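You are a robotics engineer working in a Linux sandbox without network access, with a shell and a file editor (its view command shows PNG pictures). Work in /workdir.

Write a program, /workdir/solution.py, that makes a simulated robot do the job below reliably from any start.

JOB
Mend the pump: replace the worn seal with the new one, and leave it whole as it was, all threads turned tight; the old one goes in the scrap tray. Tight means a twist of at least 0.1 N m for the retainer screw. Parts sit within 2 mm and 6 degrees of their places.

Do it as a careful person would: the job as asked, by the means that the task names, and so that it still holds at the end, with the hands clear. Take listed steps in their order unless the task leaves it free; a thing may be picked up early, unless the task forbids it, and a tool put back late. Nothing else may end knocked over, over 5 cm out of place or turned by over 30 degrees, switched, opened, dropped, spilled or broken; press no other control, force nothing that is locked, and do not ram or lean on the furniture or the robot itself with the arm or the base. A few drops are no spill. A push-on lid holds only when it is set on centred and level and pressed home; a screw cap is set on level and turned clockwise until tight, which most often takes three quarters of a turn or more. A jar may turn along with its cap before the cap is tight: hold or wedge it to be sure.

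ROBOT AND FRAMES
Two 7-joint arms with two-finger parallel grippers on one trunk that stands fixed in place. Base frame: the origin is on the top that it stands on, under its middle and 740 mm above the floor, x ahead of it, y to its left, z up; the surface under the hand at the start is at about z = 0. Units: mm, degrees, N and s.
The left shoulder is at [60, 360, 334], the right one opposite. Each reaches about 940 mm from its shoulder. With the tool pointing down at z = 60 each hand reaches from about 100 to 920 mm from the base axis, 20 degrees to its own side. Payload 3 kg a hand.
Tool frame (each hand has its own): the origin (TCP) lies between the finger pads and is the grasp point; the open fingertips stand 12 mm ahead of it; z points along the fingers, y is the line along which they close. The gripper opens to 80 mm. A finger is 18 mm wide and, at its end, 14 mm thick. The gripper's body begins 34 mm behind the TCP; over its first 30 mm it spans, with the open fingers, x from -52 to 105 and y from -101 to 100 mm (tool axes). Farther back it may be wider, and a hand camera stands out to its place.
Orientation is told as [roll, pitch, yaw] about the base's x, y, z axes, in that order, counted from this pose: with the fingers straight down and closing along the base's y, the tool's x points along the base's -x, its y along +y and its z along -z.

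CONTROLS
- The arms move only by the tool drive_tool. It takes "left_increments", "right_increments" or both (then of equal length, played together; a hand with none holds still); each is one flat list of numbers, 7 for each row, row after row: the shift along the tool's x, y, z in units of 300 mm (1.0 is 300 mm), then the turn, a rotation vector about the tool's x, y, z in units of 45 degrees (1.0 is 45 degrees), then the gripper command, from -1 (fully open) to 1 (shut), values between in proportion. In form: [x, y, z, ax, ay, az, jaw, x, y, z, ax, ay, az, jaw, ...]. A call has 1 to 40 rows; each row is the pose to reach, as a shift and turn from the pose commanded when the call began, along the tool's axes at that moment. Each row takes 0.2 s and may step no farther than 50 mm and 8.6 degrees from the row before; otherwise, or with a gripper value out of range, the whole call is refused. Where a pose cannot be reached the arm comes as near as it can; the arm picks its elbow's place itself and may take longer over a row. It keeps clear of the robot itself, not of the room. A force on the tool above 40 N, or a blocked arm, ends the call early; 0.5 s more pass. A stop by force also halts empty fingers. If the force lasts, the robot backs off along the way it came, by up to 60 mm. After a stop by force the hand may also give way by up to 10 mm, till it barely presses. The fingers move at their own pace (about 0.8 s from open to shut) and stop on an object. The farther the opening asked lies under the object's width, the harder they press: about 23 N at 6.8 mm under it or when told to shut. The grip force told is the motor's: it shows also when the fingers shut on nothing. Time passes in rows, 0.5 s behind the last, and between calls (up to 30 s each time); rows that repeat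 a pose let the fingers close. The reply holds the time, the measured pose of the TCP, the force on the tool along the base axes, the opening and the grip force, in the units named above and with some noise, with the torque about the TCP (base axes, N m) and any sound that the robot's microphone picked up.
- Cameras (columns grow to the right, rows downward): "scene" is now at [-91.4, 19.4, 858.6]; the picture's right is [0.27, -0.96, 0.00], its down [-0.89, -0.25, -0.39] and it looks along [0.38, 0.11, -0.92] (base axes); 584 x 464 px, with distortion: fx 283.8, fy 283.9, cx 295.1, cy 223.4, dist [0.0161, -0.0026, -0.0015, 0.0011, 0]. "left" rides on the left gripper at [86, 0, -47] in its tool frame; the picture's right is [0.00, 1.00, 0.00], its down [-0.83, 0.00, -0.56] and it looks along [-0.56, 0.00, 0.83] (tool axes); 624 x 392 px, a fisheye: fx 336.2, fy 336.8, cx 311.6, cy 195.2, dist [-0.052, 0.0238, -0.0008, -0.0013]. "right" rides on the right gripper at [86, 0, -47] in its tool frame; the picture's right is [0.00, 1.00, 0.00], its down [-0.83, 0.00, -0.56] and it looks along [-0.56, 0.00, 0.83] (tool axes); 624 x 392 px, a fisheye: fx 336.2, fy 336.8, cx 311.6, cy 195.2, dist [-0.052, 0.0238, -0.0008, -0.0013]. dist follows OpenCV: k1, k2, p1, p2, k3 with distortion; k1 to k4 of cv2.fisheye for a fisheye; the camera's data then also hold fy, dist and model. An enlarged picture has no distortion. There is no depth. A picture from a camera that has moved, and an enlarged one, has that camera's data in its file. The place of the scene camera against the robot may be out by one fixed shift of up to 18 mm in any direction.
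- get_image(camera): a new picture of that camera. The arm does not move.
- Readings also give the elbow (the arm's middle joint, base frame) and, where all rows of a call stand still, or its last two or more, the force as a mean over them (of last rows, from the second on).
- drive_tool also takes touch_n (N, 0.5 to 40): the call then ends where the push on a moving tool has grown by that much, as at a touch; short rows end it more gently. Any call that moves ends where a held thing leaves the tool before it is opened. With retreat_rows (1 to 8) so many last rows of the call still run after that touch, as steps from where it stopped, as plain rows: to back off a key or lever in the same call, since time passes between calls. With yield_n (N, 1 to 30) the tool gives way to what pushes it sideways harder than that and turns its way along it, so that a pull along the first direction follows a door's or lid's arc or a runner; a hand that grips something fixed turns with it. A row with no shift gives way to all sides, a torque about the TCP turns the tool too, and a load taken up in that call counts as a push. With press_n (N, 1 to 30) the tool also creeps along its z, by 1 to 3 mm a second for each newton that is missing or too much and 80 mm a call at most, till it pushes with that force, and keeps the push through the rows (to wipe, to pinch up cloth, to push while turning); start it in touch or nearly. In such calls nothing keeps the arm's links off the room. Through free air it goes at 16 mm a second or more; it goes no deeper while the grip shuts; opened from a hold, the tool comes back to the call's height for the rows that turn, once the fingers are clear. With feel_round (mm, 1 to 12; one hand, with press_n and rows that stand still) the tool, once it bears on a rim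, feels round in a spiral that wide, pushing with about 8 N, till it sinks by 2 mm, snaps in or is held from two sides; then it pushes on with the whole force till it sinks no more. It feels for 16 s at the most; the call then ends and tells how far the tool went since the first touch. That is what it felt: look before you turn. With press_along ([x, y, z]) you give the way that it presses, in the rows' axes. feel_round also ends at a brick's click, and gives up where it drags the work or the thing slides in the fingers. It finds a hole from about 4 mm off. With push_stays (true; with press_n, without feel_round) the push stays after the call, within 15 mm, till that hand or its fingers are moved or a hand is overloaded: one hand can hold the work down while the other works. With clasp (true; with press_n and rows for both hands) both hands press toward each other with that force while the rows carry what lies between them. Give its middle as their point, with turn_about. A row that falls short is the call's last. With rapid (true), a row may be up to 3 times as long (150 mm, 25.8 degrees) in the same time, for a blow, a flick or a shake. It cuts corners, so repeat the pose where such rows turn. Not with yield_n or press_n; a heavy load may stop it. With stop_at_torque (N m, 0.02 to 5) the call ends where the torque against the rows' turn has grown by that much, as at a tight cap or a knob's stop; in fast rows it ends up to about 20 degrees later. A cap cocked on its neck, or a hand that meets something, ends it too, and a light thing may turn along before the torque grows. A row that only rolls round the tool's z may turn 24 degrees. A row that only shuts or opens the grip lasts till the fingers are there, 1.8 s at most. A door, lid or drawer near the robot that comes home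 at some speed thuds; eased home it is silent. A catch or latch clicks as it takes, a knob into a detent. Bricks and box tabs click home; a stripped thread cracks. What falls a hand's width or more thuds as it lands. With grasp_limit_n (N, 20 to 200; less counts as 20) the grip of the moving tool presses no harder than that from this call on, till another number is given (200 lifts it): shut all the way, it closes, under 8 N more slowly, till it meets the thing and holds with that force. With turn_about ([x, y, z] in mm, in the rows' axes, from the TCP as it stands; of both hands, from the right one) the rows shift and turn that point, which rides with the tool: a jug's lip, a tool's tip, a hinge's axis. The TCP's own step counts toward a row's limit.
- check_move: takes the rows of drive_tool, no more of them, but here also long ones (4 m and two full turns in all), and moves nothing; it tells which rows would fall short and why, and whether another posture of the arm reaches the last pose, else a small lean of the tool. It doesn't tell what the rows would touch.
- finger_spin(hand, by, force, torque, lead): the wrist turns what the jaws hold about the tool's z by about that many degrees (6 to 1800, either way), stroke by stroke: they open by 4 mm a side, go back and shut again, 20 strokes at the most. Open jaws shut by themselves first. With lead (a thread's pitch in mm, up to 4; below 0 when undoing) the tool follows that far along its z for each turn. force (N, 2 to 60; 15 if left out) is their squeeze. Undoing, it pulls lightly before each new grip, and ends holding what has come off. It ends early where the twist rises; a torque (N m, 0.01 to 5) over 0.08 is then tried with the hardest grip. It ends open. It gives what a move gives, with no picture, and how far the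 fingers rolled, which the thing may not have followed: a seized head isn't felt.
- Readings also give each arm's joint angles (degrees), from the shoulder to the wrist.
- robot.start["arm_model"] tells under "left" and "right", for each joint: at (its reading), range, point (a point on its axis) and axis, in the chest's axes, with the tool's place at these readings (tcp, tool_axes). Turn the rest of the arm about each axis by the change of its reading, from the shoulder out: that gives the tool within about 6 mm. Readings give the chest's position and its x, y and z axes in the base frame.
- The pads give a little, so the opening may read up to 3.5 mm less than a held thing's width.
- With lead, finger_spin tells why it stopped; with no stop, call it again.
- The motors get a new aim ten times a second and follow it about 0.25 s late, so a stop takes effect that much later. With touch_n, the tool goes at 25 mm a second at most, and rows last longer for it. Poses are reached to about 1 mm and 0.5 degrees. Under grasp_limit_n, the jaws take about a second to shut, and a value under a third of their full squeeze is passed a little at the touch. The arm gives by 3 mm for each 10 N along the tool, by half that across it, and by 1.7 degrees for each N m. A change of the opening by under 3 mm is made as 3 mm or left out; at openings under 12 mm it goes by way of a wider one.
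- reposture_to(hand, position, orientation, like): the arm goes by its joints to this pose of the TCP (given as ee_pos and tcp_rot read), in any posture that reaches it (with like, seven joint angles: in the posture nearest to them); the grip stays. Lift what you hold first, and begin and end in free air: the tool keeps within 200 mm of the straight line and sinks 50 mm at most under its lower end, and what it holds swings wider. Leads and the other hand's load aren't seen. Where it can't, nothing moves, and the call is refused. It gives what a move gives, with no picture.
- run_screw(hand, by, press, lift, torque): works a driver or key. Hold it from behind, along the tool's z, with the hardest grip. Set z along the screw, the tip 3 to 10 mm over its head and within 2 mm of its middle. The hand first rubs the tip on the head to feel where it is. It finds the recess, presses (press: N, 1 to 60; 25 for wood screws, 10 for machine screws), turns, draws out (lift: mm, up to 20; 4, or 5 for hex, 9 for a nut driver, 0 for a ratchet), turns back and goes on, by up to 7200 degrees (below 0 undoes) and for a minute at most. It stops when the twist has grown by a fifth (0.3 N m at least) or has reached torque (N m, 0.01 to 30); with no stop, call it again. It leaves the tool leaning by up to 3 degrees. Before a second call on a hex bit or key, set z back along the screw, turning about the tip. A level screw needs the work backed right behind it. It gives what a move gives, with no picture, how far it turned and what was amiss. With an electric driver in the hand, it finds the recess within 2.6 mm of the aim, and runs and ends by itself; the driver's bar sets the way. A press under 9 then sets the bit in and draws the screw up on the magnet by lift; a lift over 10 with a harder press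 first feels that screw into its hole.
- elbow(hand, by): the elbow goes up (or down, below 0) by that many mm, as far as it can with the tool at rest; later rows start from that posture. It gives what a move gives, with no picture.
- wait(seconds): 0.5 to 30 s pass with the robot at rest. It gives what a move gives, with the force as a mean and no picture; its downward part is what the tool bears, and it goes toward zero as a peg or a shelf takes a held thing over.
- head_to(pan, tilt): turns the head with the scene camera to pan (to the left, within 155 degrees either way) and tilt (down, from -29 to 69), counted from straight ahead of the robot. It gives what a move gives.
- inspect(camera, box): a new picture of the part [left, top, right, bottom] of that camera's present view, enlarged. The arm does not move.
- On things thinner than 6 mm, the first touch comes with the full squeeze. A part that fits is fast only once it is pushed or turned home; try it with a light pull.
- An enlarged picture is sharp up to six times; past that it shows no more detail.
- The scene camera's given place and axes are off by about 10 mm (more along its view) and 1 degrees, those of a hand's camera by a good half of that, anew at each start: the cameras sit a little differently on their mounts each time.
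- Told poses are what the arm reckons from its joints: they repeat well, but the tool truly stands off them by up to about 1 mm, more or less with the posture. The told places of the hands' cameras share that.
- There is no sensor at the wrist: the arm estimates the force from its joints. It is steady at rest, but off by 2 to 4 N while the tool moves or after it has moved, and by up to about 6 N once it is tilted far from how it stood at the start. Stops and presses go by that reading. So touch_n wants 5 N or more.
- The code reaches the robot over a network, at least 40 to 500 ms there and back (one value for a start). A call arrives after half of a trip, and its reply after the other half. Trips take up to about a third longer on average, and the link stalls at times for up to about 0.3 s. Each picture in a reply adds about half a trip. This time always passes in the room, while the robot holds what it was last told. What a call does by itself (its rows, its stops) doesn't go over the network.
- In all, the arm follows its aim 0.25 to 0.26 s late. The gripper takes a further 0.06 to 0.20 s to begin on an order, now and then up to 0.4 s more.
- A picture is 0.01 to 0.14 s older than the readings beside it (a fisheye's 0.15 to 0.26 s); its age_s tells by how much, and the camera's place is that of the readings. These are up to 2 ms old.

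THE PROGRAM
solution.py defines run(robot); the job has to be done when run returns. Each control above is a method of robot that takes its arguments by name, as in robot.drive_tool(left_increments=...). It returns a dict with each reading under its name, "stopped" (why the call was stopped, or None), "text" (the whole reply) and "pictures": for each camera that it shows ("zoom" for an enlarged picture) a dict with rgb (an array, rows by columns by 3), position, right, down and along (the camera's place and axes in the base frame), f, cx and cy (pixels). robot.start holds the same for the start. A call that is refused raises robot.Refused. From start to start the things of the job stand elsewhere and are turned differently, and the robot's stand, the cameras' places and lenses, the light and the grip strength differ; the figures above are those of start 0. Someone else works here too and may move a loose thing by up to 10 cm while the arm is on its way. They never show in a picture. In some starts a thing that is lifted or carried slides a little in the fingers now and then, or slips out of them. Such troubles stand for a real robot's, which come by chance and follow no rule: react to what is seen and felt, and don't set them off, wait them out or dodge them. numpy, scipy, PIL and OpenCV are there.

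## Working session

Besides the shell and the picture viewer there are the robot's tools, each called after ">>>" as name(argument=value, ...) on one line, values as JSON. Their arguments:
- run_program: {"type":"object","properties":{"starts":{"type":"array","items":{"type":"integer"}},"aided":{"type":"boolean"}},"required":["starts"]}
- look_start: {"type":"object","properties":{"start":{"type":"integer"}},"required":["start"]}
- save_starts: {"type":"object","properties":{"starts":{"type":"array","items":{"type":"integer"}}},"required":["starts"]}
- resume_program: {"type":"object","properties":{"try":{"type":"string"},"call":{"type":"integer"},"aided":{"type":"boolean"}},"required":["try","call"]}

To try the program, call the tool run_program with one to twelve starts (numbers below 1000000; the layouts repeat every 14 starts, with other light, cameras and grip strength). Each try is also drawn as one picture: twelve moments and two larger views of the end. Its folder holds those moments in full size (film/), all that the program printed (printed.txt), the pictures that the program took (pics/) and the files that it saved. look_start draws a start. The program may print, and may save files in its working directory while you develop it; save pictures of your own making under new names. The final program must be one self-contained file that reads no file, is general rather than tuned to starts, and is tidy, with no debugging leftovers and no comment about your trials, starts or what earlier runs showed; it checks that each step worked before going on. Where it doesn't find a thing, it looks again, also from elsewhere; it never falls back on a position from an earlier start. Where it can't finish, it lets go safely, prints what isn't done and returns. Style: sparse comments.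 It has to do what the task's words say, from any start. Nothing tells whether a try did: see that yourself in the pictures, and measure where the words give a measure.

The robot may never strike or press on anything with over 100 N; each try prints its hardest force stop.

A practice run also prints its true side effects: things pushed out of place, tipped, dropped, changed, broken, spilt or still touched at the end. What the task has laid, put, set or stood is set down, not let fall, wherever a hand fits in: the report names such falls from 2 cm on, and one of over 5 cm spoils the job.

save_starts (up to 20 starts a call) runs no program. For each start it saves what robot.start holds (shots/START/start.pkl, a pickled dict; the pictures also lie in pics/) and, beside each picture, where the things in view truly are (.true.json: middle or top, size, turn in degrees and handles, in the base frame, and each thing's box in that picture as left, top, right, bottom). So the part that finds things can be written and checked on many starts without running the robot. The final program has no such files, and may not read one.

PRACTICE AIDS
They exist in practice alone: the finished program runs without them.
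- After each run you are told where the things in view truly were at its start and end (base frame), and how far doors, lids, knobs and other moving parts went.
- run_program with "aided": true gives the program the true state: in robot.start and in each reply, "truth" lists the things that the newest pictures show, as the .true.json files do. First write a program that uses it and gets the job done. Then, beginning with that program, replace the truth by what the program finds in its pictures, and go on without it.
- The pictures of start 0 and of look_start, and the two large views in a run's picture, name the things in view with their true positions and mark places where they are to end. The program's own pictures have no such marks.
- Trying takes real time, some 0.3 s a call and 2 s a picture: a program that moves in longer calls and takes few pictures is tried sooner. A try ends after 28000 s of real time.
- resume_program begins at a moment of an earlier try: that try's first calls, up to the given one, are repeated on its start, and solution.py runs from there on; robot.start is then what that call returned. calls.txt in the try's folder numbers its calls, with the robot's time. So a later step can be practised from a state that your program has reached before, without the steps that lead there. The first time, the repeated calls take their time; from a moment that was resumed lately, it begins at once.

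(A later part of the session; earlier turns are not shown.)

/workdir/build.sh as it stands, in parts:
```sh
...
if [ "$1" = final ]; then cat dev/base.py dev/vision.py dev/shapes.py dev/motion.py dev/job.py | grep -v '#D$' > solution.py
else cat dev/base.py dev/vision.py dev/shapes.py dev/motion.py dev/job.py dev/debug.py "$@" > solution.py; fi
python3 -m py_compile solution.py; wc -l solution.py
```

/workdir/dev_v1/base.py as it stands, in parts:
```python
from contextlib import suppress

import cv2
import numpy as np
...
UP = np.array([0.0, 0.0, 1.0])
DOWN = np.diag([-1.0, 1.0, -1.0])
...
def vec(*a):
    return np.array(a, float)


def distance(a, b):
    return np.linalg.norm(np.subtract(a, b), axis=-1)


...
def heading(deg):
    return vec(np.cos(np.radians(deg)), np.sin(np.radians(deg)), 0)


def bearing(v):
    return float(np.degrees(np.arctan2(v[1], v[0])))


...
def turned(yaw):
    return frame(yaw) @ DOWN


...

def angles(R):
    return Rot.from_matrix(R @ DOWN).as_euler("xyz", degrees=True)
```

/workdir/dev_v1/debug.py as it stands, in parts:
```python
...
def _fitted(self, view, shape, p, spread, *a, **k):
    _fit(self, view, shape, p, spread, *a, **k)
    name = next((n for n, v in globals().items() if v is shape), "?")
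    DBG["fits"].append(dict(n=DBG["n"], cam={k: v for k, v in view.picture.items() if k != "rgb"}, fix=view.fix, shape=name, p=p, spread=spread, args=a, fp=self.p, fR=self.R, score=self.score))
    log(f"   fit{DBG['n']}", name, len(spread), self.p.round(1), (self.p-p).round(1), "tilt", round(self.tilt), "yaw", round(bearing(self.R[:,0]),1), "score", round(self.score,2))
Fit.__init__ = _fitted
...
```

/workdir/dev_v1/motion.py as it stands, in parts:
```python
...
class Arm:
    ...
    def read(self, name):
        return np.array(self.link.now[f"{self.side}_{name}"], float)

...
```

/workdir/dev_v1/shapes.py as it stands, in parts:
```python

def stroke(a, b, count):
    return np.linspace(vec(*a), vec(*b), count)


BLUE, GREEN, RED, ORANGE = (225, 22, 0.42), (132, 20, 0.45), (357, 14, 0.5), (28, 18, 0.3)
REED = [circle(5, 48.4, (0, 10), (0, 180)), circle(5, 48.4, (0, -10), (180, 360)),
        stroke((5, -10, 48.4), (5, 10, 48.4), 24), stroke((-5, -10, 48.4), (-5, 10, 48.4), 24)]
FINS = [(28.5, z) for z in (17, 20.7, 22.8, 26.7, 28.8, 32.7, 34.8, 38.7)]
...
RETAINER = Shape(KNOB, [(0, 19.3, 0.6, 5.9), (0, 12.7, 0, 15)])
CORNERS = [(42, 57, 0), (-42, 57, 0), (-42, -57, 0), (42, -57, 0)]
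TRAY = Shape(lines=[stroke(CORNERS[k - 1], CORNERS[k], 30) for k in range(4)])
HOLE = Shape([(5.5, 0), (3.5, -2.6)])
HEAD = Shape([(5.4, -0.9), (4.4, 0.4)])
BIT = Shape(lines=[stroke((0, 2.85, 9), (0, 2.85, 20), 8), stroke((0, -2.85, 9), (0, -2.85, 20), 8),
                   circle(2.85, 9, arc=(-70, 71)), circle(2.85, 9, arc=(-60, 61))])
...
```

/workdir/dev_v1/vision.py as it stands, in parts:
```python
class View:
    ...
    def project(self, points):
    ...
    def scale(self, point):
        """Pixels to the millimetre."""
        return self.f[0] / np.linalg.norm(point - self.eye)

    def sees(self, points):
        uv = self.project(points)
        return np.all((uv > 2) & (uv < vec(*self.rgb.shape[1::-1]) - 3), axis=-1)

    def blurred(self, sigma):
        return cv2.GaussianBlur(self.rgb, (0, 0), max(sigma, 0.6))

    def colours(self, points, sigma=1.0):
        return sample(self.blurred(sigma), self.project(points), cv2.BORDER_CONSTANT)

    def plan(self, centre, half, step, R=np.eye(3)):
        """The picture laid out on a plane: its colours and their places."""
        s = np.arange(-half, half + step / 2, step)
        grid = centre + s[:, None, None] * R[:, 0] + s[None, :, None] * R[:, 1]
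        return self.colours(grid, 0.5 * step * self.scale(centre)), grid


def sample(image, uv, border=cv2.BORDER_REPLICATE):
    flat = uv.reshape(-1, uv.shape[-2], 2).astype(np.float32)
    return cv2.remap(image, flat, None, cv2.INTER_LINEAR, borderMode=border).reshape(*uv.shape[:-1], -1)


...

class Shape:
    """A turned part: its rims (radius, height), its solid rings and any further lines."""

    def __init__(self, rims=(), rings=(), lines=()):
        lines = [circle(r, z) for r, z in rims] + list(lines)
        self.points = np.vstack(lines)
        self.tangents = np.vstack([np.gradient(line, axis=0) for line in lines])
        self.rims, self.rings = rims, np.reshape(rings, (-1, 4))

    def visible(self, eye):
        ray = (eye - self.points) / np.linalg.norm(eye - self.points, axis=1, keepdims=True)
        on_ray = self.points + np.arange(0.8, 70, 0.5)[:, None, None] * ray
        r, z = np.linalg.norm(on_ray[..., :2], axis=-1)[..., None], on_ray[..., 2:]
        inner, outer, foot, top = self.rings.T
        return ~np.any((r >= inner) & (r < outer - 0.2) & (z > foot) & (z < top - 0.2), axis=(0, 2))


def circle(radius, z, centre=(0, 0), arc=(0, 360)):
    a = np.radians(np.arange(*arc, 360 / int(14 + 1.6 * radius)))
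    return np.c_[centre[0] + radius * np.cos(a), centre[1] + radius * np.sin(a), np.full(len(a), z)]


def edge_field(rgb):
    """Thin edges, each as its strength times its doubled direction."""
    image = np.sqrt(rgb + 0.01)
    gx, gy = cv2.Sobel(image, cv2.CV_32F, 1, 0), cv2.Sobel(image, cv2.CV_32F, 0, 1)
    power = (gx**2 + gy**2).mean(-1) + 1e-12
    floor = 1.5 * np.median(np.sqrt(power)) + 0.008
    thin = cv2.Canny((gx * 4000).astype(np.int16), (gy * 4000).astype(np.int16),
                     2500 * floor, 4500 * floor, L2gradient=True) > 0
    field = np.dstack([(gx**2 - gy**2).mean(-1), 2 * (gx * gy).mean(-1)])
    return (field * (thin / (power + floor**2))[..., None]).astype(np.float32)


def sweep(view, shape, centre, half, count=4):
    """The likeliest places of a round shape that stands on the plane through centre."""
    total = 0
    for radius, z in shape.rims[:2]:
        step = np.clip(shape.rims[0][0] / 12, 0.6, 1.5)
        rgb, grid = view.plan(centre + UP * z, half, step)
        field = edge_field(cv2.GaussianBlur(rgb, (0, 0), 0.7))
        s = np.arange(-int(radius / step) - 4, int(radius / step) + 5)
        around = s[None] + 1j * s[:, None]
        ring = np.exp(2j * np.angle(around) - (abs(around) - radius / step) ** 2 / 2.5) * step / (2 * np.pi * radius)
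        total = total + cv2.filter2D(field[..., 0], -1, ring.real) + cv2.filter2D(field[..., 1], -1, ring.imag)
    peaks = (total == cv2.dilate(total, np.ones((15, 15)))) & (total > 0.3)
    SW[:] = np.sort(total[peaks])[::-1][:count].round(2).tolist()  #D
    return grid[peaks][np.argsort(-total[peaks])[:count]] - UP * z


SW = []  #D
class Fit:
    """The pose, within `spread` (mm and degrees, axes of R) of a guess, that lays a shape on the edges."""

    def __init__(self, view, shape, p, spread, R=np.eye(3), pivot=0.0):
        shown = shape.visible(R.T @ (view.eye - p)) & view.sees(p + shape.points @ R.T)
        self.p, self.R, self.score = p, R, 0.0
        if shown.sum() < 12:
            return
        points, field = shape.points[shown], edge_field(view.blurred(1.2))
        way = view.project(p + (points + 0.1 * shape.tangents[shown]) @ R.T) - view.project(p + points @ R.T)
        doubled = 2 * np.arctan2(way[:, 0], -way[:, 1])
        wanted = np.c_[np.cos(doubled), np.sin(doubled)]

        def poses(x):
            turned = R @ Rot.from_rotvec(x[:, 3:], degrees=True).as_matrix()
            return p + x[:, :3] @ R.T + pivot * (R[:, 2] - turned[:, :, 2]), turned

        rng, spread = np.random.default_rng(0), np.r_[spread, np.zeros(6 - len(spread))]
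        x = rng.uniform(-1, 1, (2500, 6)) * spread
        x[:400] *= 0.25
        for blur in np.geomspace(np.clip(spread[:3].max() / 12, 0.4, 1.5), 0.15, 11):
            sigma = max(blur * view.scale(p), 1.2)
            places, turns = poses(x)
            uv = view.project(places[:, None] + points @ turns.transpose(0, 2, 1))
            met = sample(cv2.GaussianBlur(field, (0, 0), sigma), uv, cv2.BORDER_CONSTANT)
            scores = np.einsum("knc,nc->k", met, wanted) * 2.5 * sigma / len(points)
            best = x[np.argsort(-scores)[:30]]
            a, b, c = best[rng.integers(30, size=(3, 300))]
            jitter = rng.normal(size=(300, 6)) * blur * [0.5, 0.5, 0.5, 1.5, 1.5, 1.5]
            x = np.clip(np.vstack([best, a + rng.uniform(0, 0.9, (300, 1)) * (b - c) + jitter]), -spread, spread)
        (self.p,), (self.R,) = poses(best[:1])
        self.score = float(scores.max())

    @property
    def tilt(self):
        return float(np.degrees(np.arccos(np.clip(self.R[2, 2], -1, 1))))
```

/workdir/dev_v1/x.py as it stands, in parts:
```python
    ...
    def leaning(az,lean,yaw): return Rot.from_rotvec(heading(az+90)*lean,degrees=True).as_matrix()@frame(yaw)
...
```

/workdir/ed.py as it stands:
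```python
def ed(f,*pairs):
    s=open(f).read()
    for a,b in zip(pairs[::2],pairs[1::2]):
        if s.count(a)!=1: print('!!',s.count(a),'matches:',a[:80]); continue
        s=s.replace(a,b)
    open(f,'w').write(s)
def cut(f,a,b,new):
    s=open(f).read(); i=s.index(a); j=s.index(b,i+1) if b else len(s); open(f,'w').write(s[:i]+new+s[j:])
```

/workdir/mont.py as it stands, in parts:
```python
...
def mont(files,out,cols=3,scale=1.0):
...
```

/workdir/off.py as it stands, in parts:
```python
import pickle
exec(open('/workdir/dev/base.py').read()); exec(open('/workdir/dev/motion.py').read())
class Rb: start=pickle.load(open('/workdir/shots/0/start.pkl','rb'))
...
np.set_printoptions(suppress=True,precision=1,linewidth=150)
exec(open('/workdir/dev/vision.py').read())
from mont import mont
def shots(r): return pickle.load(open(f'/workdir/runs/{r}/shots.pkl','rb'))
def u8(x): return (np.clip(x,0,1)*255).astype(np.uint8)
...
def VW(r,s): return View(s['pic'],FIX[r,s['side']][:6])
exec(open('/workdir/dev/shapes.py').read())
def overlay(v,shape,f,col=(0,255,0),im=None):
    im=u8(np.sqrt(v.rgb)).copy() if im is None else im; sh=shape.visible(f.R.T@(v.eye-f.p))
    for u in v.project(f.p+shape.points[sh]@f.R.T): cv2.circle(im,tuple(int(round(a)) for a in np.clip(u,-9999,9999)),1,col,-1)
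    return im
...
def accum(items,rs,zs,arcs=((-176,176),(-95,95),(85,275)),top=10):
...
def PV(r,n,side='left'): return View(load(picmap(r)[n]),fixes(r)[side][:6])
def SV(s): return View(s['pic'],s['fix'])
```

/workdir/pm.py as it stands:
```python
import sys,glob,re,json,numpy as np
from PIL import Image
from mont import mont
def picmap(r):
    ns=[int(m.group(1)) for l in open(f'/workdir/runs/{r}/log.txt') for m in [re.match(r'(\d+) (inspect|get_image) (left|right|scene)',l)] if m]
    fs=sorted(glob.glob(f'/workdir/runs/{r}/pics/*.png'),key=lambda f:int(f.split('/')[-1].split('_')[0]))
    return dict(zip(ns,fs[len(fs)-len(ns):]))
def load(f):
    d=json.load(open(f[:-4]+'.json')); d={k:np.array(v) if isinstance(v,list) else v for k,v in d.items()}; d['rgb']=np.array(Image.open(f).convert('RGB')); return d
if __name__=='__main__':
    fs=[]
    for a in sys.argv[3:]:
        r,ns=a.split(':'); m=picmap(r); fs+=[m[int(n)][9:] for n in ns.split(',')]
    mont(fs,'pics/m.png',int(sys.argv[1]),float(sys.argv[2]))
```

```bash
cd /workdir && python3 - <<'E'
from ed import *
cut('dev/vision.py','class Shape:','def circle(','''class Shape:
    """A turned part: its rims (radius, height), solid rings, smooth sides (radius, foot, top) and further lines."""

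    def __init__(self, rims=(), rings=(), sides=(), lines=()):
        self.lines = [circle(r, z) for r, z in rims] + list(lines)
        self.rims, self.rings, self.sides = rims, np.reshape(rings, (-1, 4)), sides
        self.points = np.vstack(self.lines)
        self.height, self.radius = self.points[:, 2].max(), distance(self.points[:, :2], 0).max()

    def visible(self, eye):
        """The points of its edges that show from there, and their directions."""
        lines = self.lines + [stroke(side * r + UP * foot, side * r + UP * top) for r, foot, top in self.sides
                              for side in (heading(bearing(eye) + 90), heading(bearing(eye) - 90))]
        points, tangents = np.vstack(lines), np.vstack([np.gradient(line, axis=0) for line in lines])
        ray = (eye - points) / distance(eye, points)[:, None]
        on_ray = points + np.geomspace(0.8, 70, 40)[:, None, None] * ray
        r, z = np.hypot(on_ray[..., :1], on_ray[..., 1:2]), on_ray[..., 2:]
        inner, outer, foot, top = self.rings.T
        shown = ~np.any((r >= inner) & (r < outer - 0.2) & (z > foot) & (z < top - 0.2), axis=(0, 2))
        return points[shown], tangents[shown]

    def edges(self, view, p, R):
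        """The points that a view shows, with the doubled directions of their edges in it."""
        points, tangents = self.visible(R.T @ (view.eye - p))
        way = view.project(p + (points + 0.1 * tangents) @ R.T) - view.project(p + points @ R.T)
        doubled, shown = 2 * np.arctan2(way[:, 0], -way[:, 1]), view.sees(p + points @ R.T)
        return points[shown], np.c_[np.cos(doubled), np.sin(doubled)][shown]


def stroke(a, b, spacing=2.0):
    return np.linspace(vec(*a), vec(*b), 2 + int(distance(a, b) / spacing))


''')
cut('dev/vision.py','SW = []  #D',None,'''class Fit:
    """The pose, within `spread` (mm and degrees, axes of R) of a guess, that lays a shape on the views' edges."""

    def __init__(self, views, shape, p, spread, R=np.eye(3), pivot=0.0):
        seen = [(view, *shape.edges(view, p, R)) for view in (views if isinstance(views, list) else [views])]
        self.p, self.R, self.score = p, R, 0.0
        if min(len(points) for _, points, _ in seen) < 12:
            return

        def poses(x):
            turns = R @ Rot.from_rotvec(x[:, 3:], degrees=True).as_matrix()
            return p + x[:, :3] @ R.T + pivot * (R[:, 2] - turns[:, :, 2]), turns

        rng, spread = np.random.default_rng(0), np.r_[spread, np.zeros(6 - len(spread))]
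        x = rng.uniform(-1, 1, (2500, 6)) * spread
        x[:400] *= 0.25
        for blur in np.geomspace(np.clip(spread[:3].max() / 12, 0.4, 1.5), 0.15, 11):
            (places, turns), scores = poses(x), 0
            for view, points, wanted in seen:
                uv = view.project(places[:, None] + points @ turns.transpose(0, 2, 1))
                met = sample(view.edges(blur * view.scale(p)), uv, cv2.BORDER_CONSTANT)
                scores = scores + np.einsum("knc,nc->k", met, wanted) / len(points) / len(seen)
            best = x[np.argsort(-scores)[:30]]
            a, b, c = best[rng.integers(30, size=(3, 300))]
            jitter = rng.normal(size=(300, 6)) * blur * [0.5, 0.5, 0.5, 1.5, 1.5, 1.5]
            x = np.clip(np.vstack([best, a + rng.uniform(0, 0.9, (300, 1)) * (b - c) + jitter]), -spread, spread)
        (self.p,), (self.R,) = poses(best[:1])
        self.score = float(scores.max())
''')
ed('dev/vision.py','''    SW[:] = np.sort(total[peaks])[::-1][:count].round(2).tolist()  #D
''','','''    def colours(self, points''','''    @cached_property
    def field(self):
        return edge_field(self.blurred(1.2))

    def edges(self, sigma):
        """The edge field, widened so that a clear edge counts about 1."""
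        sigma = max(sigma, 1.2)
        return cv2.GaussianBlur(self.field, (0, 0), sigma) * np.float32(2.5 * sigma)

    def colours(self, points''')
ed('dev/base.py','from contextlib import suppress\n','from contextlib import suppress\nfrom functools import cached_property\n','''def angles(R):''','''def tilt(R):
    return float(np.degrees(np.arccos(np.clip(R[2, 2], -1, 1))))


def angles(R):''')
cut('dev/shapes.py','\n\ndef stroke','BLUE, GREEN','\n\n')
ed('dev/shapes.py','48.4), 24), stroke((-5, -10, 48.4), (-5, 10, 48.4), 24)','48.4), 0.9), stroke((-5, -10, 48.4), (-5, 10, 48.4), 0.9)','CORNERS[k], 30)','CORNERS[k], 3.5)','(0, 2.85, 20), 8)','(0, 2.85, 20), 1.7)','(0, -2.85, 20), 8)','(0, -2.85, 20), 1.7)')
ed('dev/debug.py','round(self.tilt)','round(tilt(self.R))','''cam={k: v for k, v in view.picture.items() if k != "rgb"}, fix=view.fix, ''','')
ed('off.py','sh=shape.visible(f.R.T@(v.eye-f.p))','P,_=shape.visible(f.R.T@(v.eye-f.p))','f.p+shape.points[sh]@f.R.T','f.p+P@f.R.T')
E
python3 - <<'E'
exec(open('off.py').read())
P={}
for k in (0,1,3,4,5,6):
    S=[s for s in shots(f'021_start{k}') if s['tag']=='pair']
    for a,b in zip(S[::2],S[1::2]): P[k,a['name']]=([SV(a),SV(b)],a['truth'][a['name']])
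for k,(v,t) in P.items(): print(k,t['centre'],t['size'],t['yaw'],t['tilt'],t['foot_top_z'])
FL=np.diag([1.,-1,-1]); items=[]; ims=[]
for k in (1,4,6):
    v,t=P[k,'finned cylinder']; 
    f=Fit(v,Shape([(21.5,0),(25,0)]+FINS,[(0,28.5,17,38.7),(21.6,25,0,48)]),vec(*t['centre'])+UP*24,[5,5,5,3,3],FL); print(f.p,f.score,tilt(f.R))
    items+=[(x,f.p,f.R) for x in v]
    rgb,g=v[0].plan(f.p,50,0.2,turned(t['yaw']+90)); ims.append(u8(np.sqrt(rgb)))
accum(items,np.arange(18,31,.1),np.arange(-3,50,.1),top=14)
v,t=P[1,'seal retainer']; f=Fit(v,Shape([(19.1,0),(11.3,0),(3.3,0)]),vec(*t['centre'])+UP*7.5,[5,5,5,5,5],FL); print(f.p,f.score,tilt(f.R))
accum([(x,f.p,f.R) for x in v],np.arange(2,22,.05),np.arange(-3,8,.1),top=7)
v,t=P[3,'retainer screw']; rgb,g=v[0].plan(vec(*t['centre'])+UP,20,0.08,turned(t['yaw']+90)); ims[2]=u8(np.sqrt(rgb))
for im in ims:
    for k in range(0,501,50): im[k,::4]=(255,0,0); im[::4,k]=(255,0,0)
mont(ims,'pics/m.png',3)
E
```

```text
(0, 'seal retainer') [275.0, -69.0, 12.0] [39.0, 39.0, 15.0] -71.0 153 [-5.0, 30.0]
(0, 'new seal') [340.0, -71.0, 4.0] [43.0, 43.0, 8.0] -67.0 0 [0.0, 8.0]
(0, 'finned cylinder') [442.0, -51.0, 29.0] [57.0, 86.0, 48.0] 86.0 90 [-13.0, 70.0]
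(1, 'seal retainer') [206.0, -141.0, 8.0] [39.0, 39.0, 15.0] 47.0 177 [-1.0, 17.0]
(1, 'retainer screw') [221.0, -166.0, 7.0] [11.0, 11.0, 26.0] -148.0 97 [-2.0, 16.0]
(1, 'finned cylinder') [394.0, 50.0, 24.0] [57.0, 86.0, 48.0] 130.0 180 [0.0, 48.0]
(3, 'seal retainer') [342.0, -76.0, 8.0] [39.0, 39.0, 15.0] -90.0 0 [0.0, 15.0]
(3, 'retainer screw') [309.0, -53.0, 4.0] [11.0, 11.0, 26.0] 61.0 82 [-5.0, 13.0]
(3, 'new seal') [390.0, -162.0, 20.0] [43.0, 43.0, 8.0] -97.0 61 [-4.0, 44.0]
(3, 'finned cylinder') [401.0, -158.0, 28.0] [57.0, 86.0, 48.0] -92.0 6 [0.0, 56.0]
(4, 'seal retainer') [202.0, -100.0, 15.0] [39.0, 39.0, 15.0] -93.0 28 [-1.0, 31.0]
(4, 'new seal') [205.0, -114.0, 17.0] [43.0, 43.0, 8.0] 91.0 140 [-1.0, 34.0]
(4, 'finned cylinder') [458.0, -154.0, 24.0] [57.0, 86.0, 48.0] 125.0 180 [0.0, 48.0]
(5, 'seal retainer') [290.0, -41.0, 14.0] [39.0, 39.0, 15.0] -103.0 125 [-9.0, 38.0]
(5, 'retainer screw') [282.0, -39.0, 10.0] [11.0, 11.0, 26.0] -35.0 115 [-1.0, 21.0]
(5, 'new seal') [198.0, -52.0, 142.0] [43.0, 43.0, 8.0] -91.0 0 [138.0, 146.0]
(5, 'finned cylinder') [440.0, -209.0, 29.0] [57.0, 86.0, 48.0] -1.0 90 [-1.0, 58.0]
(6, 'seal retainer') [221.0, -65.0, 118.0] [39.0, 39.0, 15.0] -90.0 0 [110.0, 125.0]
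(6, 'new seal') [278.0, -196.0, 14.0] [43.0, 43.0, 8.0] 100.0 29 [-4.0, 32.0]
(6, 'finned cylinder') [415.0, -253.0, 24.0] [57.0, 86.0, 48.0] -9.0 180 [0.0, 48.0]
[391.7  50.6  46.3] 0.5527382648724211 178.9118049519676
[ 457.7 -153.7   45.3] 0.5157559788506185 179.32408786734499
[ 416.  -252.1   47.5] 0.6348285980960306 179.034099177088Traceback (most recent call last):
  File "<stdin>", line 13, in <module>
  File "<string>", line 30, in accum
  File "<string>", line 56, in sample
cv2.error: OpenCV(4.12.0) /io/opencv/modules/imgproc/src/imgwarp.cpp:1713: error: (-215:Assertion failed) dst.cols < SHRT_MAX && dst.rows < SHRT_MAX && src.cols < SHRT_MAX && src.rows < SHRT_MAX in function 'remap'
```

View /workdir/pics/m.png

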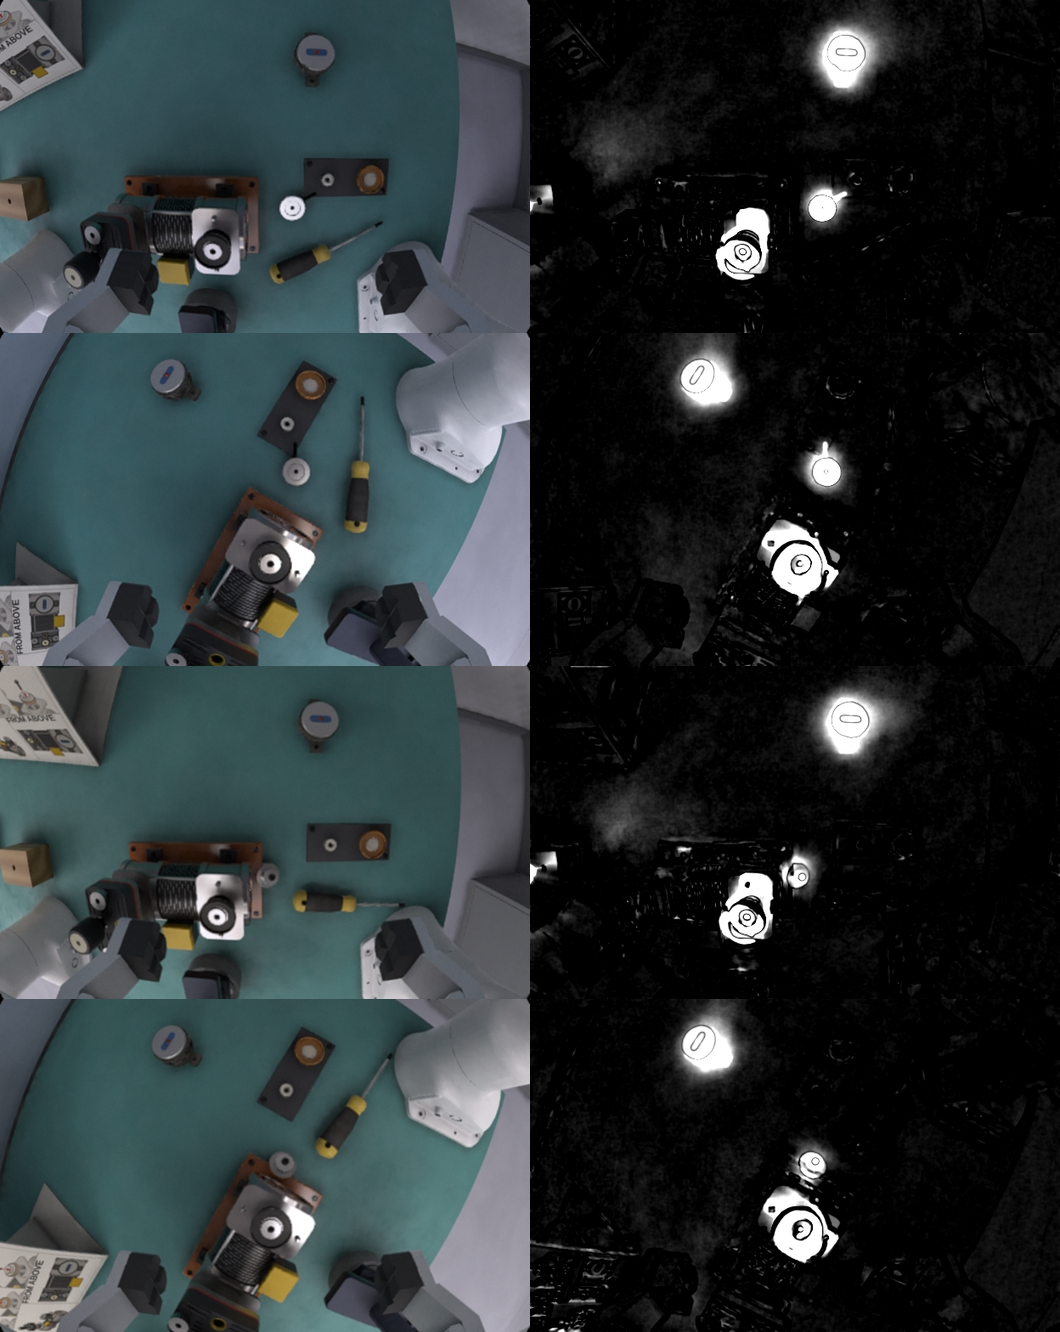

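```bash
cd /workdir && cat >> off.py <<'E'
def pairs():
    P={}
    for k in (0,1,3,4,5,6):
        S=[s for s in shots(f'021_start{k}') if s['tag']=='pair']
        for a,b in zip(S[::2],S[1::2]): P[k,a['name']]=([SV(a),SV(b)],a['truth'][a['name']])
    return P
E
python3 - <<'E'
exec(open('off.py').read())
P=pairs()
FL=np.diag([1.,-1,-1]); items=[]; ims=[]
for k in (1,4,6):
    v,t=P[k,'finned cylinder']; 
    f=Fit(v,Shape([(22,0),(26,0)]+FINS,[(0,28.5,17,38.7),(22.1,26,0,48)]),vec(*t['centre'])+UP*24,[5,5,5,3,3],FL); print(f.p,f.score,tilt(f.R))
    items+=[(x,f.p,f.R) for x in v]
    rgb,g=v[0].plan(f.p,50,0.25,turned(t['yaw']+90)); ims.append(u8(np.sqrt(rgb)))
accum(items,np.arange(20,29,.1),np.arange(-2,16,.1),top=6)
v,t=P[1,'seal retainer']; f=Fit(v,Shape([(19.1,0),(11.3,0),(3.3,0)]),vec(*t['centre'])+UP*7.5,[5,5,5,5,5],FL); print(f.p,f.score,tilt(f.R))
accum([(x,f.p,f.R) for x in v],np.arange(2,22,.1),np.arange(-3,8,.1),top=7)
v,t=P[3,'seal retainer']; f=Fit(v,RETAINER,vec(*t['centre'])-UP*7.5,[5,5,5,5,5]); print(f.p,f.score,tilt(f.R))
accum([(x,f.p,f.R) for x in v],np.arange(2,22,.1),np.arange(3,17,.1),top=7)
v,t=P[3,'retainer screw']; rgb,g=v[0].plan(vec(*t['centre'])+UP,20,0.1,turned(t['yaw']+90)); ims[2]=u8(np.sqrt(rgb))
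for im in ims:
    for k in range(0,401,40): im[k,::4]=(255,0,0); im[::4,k]=(255,0,0)
mont(ims,'pics/m.png',3)
E
```

```text
[391.3  50.8  45.3] 0.5338723583069858 179.3972743058987
[ 458.2 -154.3   44.5] 0.5089300176384245 178.73026366958632
[ 415.5 -252.    46.9] 0.6116125358287279 179.86446452641513
(-176, 176) 6 (21.90,0.1)0.70 (24.00,-1.9)0.65 (25.70,-2.0)0.52 (28.30,11.5)0.48 (28.60,13.2)0.43 (28.80,15.9)0.39
(-95, 95) 6 (21.90,0.2)0.70 (24.00,-2.0)0.64 (28.30,11.5)0.62 (28.50,13.6)0.59 (28.80,15.9)0.59 (25.70,-2.0)0.52
(85, 275) 6 (21.80,-0.2)0.68 (23.90,-2.0)0.66 (26.00,-1.5)0.57 (26.60,1.8)0.48 (27.80,8.6)0.38 (24.20,3.5)0.36
[ 202.8 -139.5   14.3] 0.7308882146417228 178.0160214478923
(-176, 176) 2 (3.10,2.0)1.03 (12.10,-0.9)1.01 (18.60,-1.1)1.01 (19.10,0.0)0.88 (11.30,-0.2)0.86 (10.90,1.7)0.73 (20.30,2.2)0.55
(-95, 95) 2 (3.10,2.0)1.01 (18.70,-1.5)0.99 (11.40,-0.6)0.99 (12.10,-1.1)0.98 (11.40,0.3)0.97 (12.10,-2.1)0.96 (18.80,0.7)0.85
(85, 275) 2 (18.70,-0.8)1.04 (3.10,2.0)1.03 (12.10,-0.9)1.03 (11.80,3.6)0.88 (11.40,0.0)0.78 (12.10,1.4)0.69 (2.20,2.5)0.20
[339.9 -78.2  -3.6] 0.8227270705848053 1.3325844865093048
(-176, 176) 2 (19.50,5.8)0.89 (12.80,15.6)0.87 (12.70,15.3)0.86 (3.90,15.3)0.84 (3.40,14.0)0.74 (20.20,4.1)0.69 (18.80,3.6)0.43
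(-95, 95) 2 (19.60,6.0)0.93 (12.70,15.3)0.92 (12.60,15.0)0.92 (3.90,15.2)0.88 (19.90,3.0)0.70 (21.40,7.1)0.51 (21.40,3.0)0.43
(85, 275) 2 (13.20,14.1)0.88 (19.70,5.3)0.88 (4.00,15.1)0.81 (3.70,13.3)0.74 (3.20,14.5)0.72 (2.00,3.9)0.19 (18.60,13.5)0.12
```

View /workdir/pics/m.png

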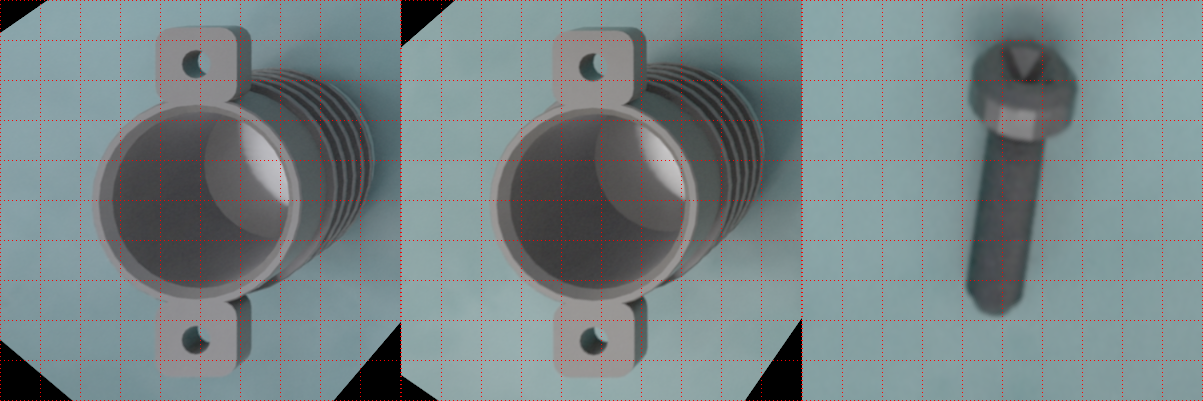

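```bash
cd /workdir && python3 - <<'E'
from ed import *
cut('dev/shapes.py','FINS =','CORNERS =','''EAR = [stroke((27, 10, 0), (41, 10, 0)), stroke((27, -10, 0), (41, -10, 0)), stroke((43, -8, 0), (43, 8, 0)),
       circle(3.4, 0, (34, 0))]
EARS = [line * [side, 1, 1] + UP * z for line in EAR for side in (1, -1) for z in (0, 7)]
FINS = [(28.5, z) for z in (14.7, 16.8, 20.7, 22.8, 26.7, 28.8, 32.7, 34.8, 38.7)]
TURNING = ([(26, 47), (25, 48), (26, 42.2), (25.9, 0), (24, 0), (22, 2.2)] + FINS,
           [(0, 28.5, 14.7, 38.7), (0, 26, 14, 47), (0, 25, 14, 48), (22.1, 26, 2.2, 15), (24.1, 26, 0, 3)])
BARREL = Shape(*TURNING)
CYLINDER = Shape(*TURNING, lines=REED + EARS)
PISTON = Shape([(10.1, 4.2), (11, 3.2), (3.8, 4.2), (2.8, 3.2)], [(3.8, 10.4, 0, 4.2), (3, 11, 0, 3.2)])
SEAL = Shape([(20.75, 8.5), (11.25, 2), (19.7, 8.2), (21.35, 1.2), (11.25, 0)],
             [(19.8, 21.4, 0, 7.5), (19.8, 20.8, 0, 8.4), (11.3, 21.4, 0, 2)])
LIP = Shape(lines=[circle(r, z, arc=(-65, 66)) for r, z in ((20.75, 8.5), (19.7, 8.2), (21.35, 1.2))])
RETAINER = Shape([(19.35, 5.9), (12.6, 15), (19.1, 0.5), (12.1, 0), (11.3, 0.8)],
                 [(12.2, 19.3, 0.6, 5.9), (0, 12.7, 3.5, 15)], [(12.6, 6, 15)])
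SCREW = Shape([(5.4, 24.7), (4.4, 26), (5.4, 20.2), (2.7, 0.3)], [(0, 3, 0, 21), (0, 5.4, 20.2, 25)],
              [(2.95, 1, 19), (2.95, 2, 20), (5.4, 20.5, 24.5)])
''')
open('dev/vision.py','a').write('''

def find_pose(views, shape, near, half):
    """The best fit of a round shape, lying in any way, with its middle in a box about `near`."""
    grid = near + np.stack(np.meshgrid(*[np.arange(-h, h + 1, 2.0) for h in half]), -1)
    shrink = [1 / view.scale(near) for view in views]
    fields = [cv2.resize(view.edges((0.7 + shape.radius / 40) / k), None, fx=k, fy=k, interpolation=cv2.INTER_AREA)
              for view, k in zip(views, shrink)]
    places = [(view.project(grid) + 0.5) * k - 0.5 for view, k in zip(views, shrink)]
    guesses, middle, size = [], shape.height / 2, int(np.hypot(shape.radius, shape.height / 2) * 1.2) + 2
    for n in range(240):
        R, total = leaning(137.5 * n, np.degrees(np.arccos(1 - n / 119.5)), 0) @ DOWN, 0
        for view, k, field, uv in zip(views, shrink, fields, places):
            points, wanted = shape.edges(view, near - R[:, 2] * middle, R)
            offsets = view.project(near + (points - UP * middle) @ R.T) - view.project(near)
            stamp = np.zeros((2 * size + 1, 2 * size + 1, 2), np.float32)
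            np.add.at(stamp, tuple(np.rint(offsets * k + size).astype(int).T[::-1]), wanted / max(len(points), 12))
            met = sum(cv2.filter2D(field[..., c], -1, stamp[..., c], borderType=cv2.BORDER_CONSTANT) for c in (0, 1))
            total = total + sample(met, uv, cv2.BORDER_CONSTANT)
        guesses.append((total.max(), grid.reshape(-1, 3)[total.argmax()] - R[:, 2] * middle, R))
    fits = []
    while guesses and len(fits) < 8:
        _, p, R = max(guesses, key=lambda guess: guess[0])
        guesses = [guess for guess in guesses if guess[2][:, 2] @ R[:, 2] < 0.93]
        rough = Fit(views, shape, p, [6, 6, 6, 14, 14], R, middle)
        fits.append(Fit(views, shape, rough.p, [3, 3, 3, 6, 6], rough.R, middle))
    FITS[:] = fits  #D
    return max(fits, key=lambda fit: fit.score)
FITS = []  #D
''')
E
cat > t1.py <<'E'
exec(open('off.py').read())
import time
P=pairs(); SH={'seal retainer':RETAINER,'new seal':SEAL,'finned cylinder':BARREL,'retainer screw':SCREW}; ims=[]
rng=np.random.default_rng(1)
for (k,name),(v,t) in P.items():
    t0=time.time(); c=vec(*t['centre']); sh=SH[name]
    f=find_pose(v,sh,c+rng.uniform(-12,12,3),[25,25,20])
    print(k,name,(f.p+f.R[:,2]*sh.height/2-c).round(1),round(tilt(f.R)),t['tilt'],round(f.score,2),sorted([(round(g.score,2),round(tilt(g.R))) for g in FITS if g.R[:,2]@f.R[:,2]<.97])[-2:],round(time.time()-t0,1))
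    im=overlay(v[0],sh,f); u=v[0].project(c).astype(int); im=np.pad(im,((200,200),(200,200),(0,0)))[u[1]:u[1]+400,u[0]:u[0]+400]
    ims.append(cv2.resize(im,(220,220),interpolation=cv2.INTER_AREA))
mont(ims,'pics/m.png',7)
E
python3 t1.py
```

```text
0 seal retainer [-1.1  0.8  0.1] 154 153 0.78 [(0.44, 128), (0.47, 24)] 5.3
0 new seal [-0.5  0.8 -4.5] 179 0 0.88 [(0.79, 3), (0.81, 2)] 5.7
0 finned cylinder [-0.4  0.5 -0.8] 89 90 0.5 [(0.35, 53), (0.37, 70)] 11.4
1 seal retainer [-3.4  1.3 -0.8] 178 177 0.86 [(0.46, 10), (0.49, 9)] 5.1
1 retainer screw [-1.4  1.1  0.9] 111 97 0.51 [(0.44, 147), (0.47, 88)] 5.2
1 finned cylinder [-2.5  0.8 -0.4] 180 180 0.61 [(0.46, 26), (0.5, 11)] 11.0
3 seal retainer [-2.  -2.1 -4.3] 2 0 0.83 [(0.41, 29), (0.47, 30)] 5.3
3 retainer screw [ 0.6 -1.2 -0.2] 81 82 0.68 [(0.44, 134), (0.46, 61)] 4.9
3 new seal [ 35.   12.6 -27.6] 108 61 0.32 [(0.3, 8), (0.3, 149)] 5.1
3 finned cylinder [-0.3 -1.1 -0.7] 6 6 0.76 [(0.54, 166), (0.56, 166)] 10.8
4 seal retainer [-0.7  0.5 -0.8] 28 28 0.89 [(0.38, 55), (0.39, 55)] 4.8
4 new seal [-1.2  0.3 -0.4] 140 140 0.73 [(0.33, 32), (0.35, 171)] 4.9
4 finned cylinder [ 0.   0.3 -0.9] 179 180 0.61 [(0.47, 25), (0.48, 13)] 10.3
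5 seal retainer [ 0.5 -2.  -0.7] 127 125 0.75 [(0.46, 45), (0.46, 47)] 5.1
5 retainer screw [ 8.2 -1.2 23.2] 145 115 0.41 [(0.36, 141), (0.38, 130)] 4.6
5 new seal [ 0.9 -2.2 -0.4] 1 0 0.66 [(0.5, 109), (0.54, 178)] 4.9
5 finned cylinder [-0.8 -2.  -3.1] 89 90 0.44 [(0.2, 71), (0.34, 90)] 12.2
6 seal retainer [0.3 1.  0. ] 1 0 0.78 [(0.38, 25), (0.39, 171)] 5.0
6 new seal [-3.5  1.3 -5.5] 149 29 0.82 [(0.71, 27), (0.71, 28)] 5.4
6 finned cylinder [0.4 1.2 0.3] 180 180 0.7 [(0.57, 12), (0.58, 10)] 11.2
```

```bash
cd /workdir && python3 - <<'E'
from ed import *
ed('dev/vision.py','1.5), 0.15, 11)','1.5), 0.15 * len(seen), 11)','''        self.p, self.R, self.score = p, R, 0.0
''','''        self.p, self.R, self.score, self.evidence = p, R, 0.0, -np.inf
''','''        self.score = float(scores.max())
''','''        self.score = float(scores.max())
        self.evidence = (self.score - 0.35) * sum(len(points) for _, points, _ in seen)
''','key=lambda fit: fit.score)','key=lambda fit: fit.evidence)')
ed('t1.py','round(f.score,2),sorted([(round(g.score,2),','round(f.score,2),round(f.evidence),sorted([(round(g.evidence),round(g.score,2),','[-2:],round(time.time()-t0,1))','[-1:],{n[:6]:(lambda g:(round(g.score,2),round(g.evidence)))(find_pose(v,s,c,[25,25,20])) for n,s in SH.items() if s is not sh})')
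E
python3 t1.py
```

```text
0 seal retainer [-1.2  0.8 -0.2] 154 153 0.86 137 [(37, 0.52, 24)] {'new se': (0.56, 34), 'finned': (0.23, -81), 'retain': (0.47, 23)}
0 new seal [-0.2  0.9  2.4] 2 0 0.9 180 [(97, 0.94, 179)] {'seal r': (0.66, 81), 'finned': (0.3, -41), 'retain': (0.44, 18)}
0 finned cylinder [-0.5  0.5 -0.9] 89 90 0.59 227 [(66, 0.43, 131)] {'seal r': (0.43, 24), 'new se': (0.5, 30), 'retain': (0.48, 26)}
1 seal retainer [-3.3  1.4 -0.7] 179 177 0.94 154 [(39, 0.53, 8)] {'new se': (0.67, 49), 'finned': (0.2, -111), 'retain': (0.59, 47)}
1 retainer screw [-1.3  1.1  1.3] 112 97 0.56 46 [(35, 0.51, 88)] {'seal r': (0.86, 137), 'new se': (0.62, 41), 'finned': (0.16, -105)}
1 finned cylinder [-2.6  0.9 -0.5] 180 180 0.72 318 [(142, 0.53, 11)] {'seal r': (0.39, 8), 'new se': (0.43, 19), 'retain': (0.52, 34)}
3 seal retainer [-2.  -2.1 -4.3] 1 0 0.9 122 [(21, 0.45, 29)] {'new se': (0.45, 34), 'finned': (0.23, -93), 'retain': (0.45, 20)}
3 retainer screw [ 0.5 -1.2 -0.3] 81 82 0.73 84 [(31, 0.5, 131)] {'seal r': (0.45, 20), 'new se': (0.4, 16), 'finned': (0.25, -63)}
3 new seal [ 35.1  12.6 -27.7] 108 61 0.37 5 [(-2, 0.34, 160)] {'seal r': (0.39, 12), 'finned': (0.52, 133), 'retain': (0.37, 4)}
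3 finned cylinder [-0.3 -1.2 -0.8] 6 6 0.81 382 [(287, 0.71, 165)] {'seal r': (0.4, 14), 'new se': (0.44, 21), 'retain': (0.46, 22)}
4 seal retainer [-0.8  0.4 -1. ] 28 28 0.96 130 [(17, 0.43, 55)] {'new se': (0.55, 33), 'finned': (0.25, -58), 'retain': (0.51, 25)}
4 new seal [-1.3  0.3 -0.5] 139 140 0.8 83 [(10, 0.38, 32)] {'seal r': (0.69, 72), 'finned': (0.29, -47), 'retain': (0.39, 9)}
4 finned cylinder [ 0.1  0.3 -1. ] 179 180 0.7 304 [(134, 0.52, 13)] {'seal r': (0.4, 10), 'new se': (0.42, 17), 'retain': (0.56, 43)}
5 seal retainer [ 0.5 -2.  -0.6] 127 125 0.84 129 [(45, 0.52, 160)] {'new se': (0.75, 71), 'finned': (0.25, -82), 'retain': (0.47, 25)}
5 retainer screw [ 8.3 -1.1 23.3] 145 115 0.49 30 [(19, 0.44, 130)] {'seal r': (0.77, 113), 'new se': (0.81, 78), 'finned': (0.24, -81)}
5 new seal [ 1.  -2.2 -0.4] 1 0 0.73 124 [(40, 0.58, 178)] {'seal r': (0.5, 42), 'finned': (0.37, 13), 'retain': (0.5, 32)}
5 finned cylinder [-0.8 -2.1 -2.7] 89 90 0.48 119 [(24, 0.38, 90)] {'seal r': (0.44, 23), 'new se': (0.5, 28), 'retain': (0.5, 30)}
6 seal retainer [ 0.3  1.  -0. ] 0 0 0.82 97 [(19, 0.42, 171)] {'new se': (0.65, 99), 'finned': (0.34, -5), 'retain': (0.45, 20)}
6 new seal [0.2 0.9 1.3] 28 29 0.79 143 [(87, 0.89, 150)] {'seal r': (0.52, 46), 'finned': (0.31, -31), 'retain': (0.46, 22)}
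6 finned cylinder [0.3 1.2 0.2] 180 180 0.84 417 [(222, 0.62, 10)] {'seal r': (0.45, 20), 'new se': (0.52, 32), 'retain': (0.53, 36)}
```

```bash
cd /workdir && python3 - <<'E'
exec(open('off.py').read())
S=[s for s in shots('021_start1') if s['tag']!='pair']
for n in ('returned twin pump','tool block','scrap tray','cross screwdriver'):
    t=S[-1]['truth'].get(n); print(n,t and {k:t[k] for k in t if k in('centre','top','size','yaw','foot_top_z')})
C=vec(190,-40,0)
B=[(-55,55,-48,168,10),(-40,40,-32,152,98),(-46,46,-28,28,110),(-72,-30,35,85,112),(-50,50,85,155,227),(31,37,-3,3,125),(-37,-31,-3,3,125),(-250,-115,5,75,170),(-250,-40,-420,-220,140)]
ims=[]
for v in [SV(S[2]),SV(S[3]),PV('020_start77',150),PV('020_start77',156)]:
    im=cv2.resize(u8(np.sqrt(v.rgb)),None,fx=1.3,fy=1.3)
    for x0,x1,y0,y1,z in B:
        c=[(x0,y0,z),(x1,y0,z),(x1,y1,z),(x0,y1,z)]
        P=C+np.vstack([stroke(c[k-1],c[k]) for k in range(4)])
        cv2.polylines(im,[(v.project(P)*1.3).astype(np.int32)],True,(255,0,0),1)
    ims.append(im[:,130:730])
mont(ims,'pics/m.png',2)
print(L.model['range'])
E
```

```text
returned twin pump {'centre': [182.0, 20.0, 120.0], 'size': [188.0, 106.0, 215.0], 'yaw': -90.0, 'foot_top_z': [12.0, 227.0]}
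tool block {'centre': [210.0, 390.0, 35.0], 'size': [105.0, 70.0, 70.0], 'yaw': -90.0, 'foot_top_z': [0.0, 70.0]}
scrap tray {'top': [250.0, 600.0, 4.0], 'size': [78.0, 108.0], 'yaw': -180.0}
cross screwdriver {'centre': [132.0, -203.0, 15.0], 'size': [204.0, 34.0, 31.0], 'yaw': -65.0, 'foot_top_z': [0.0, 31.0]}
[[-164.0, 164.0], [-99.0, 99.0], [-164.0, 164.0], [6.0, 174.0], [-164.0, 164.0], [-33.0, 179.0], [-209.0, 119.0]]
```

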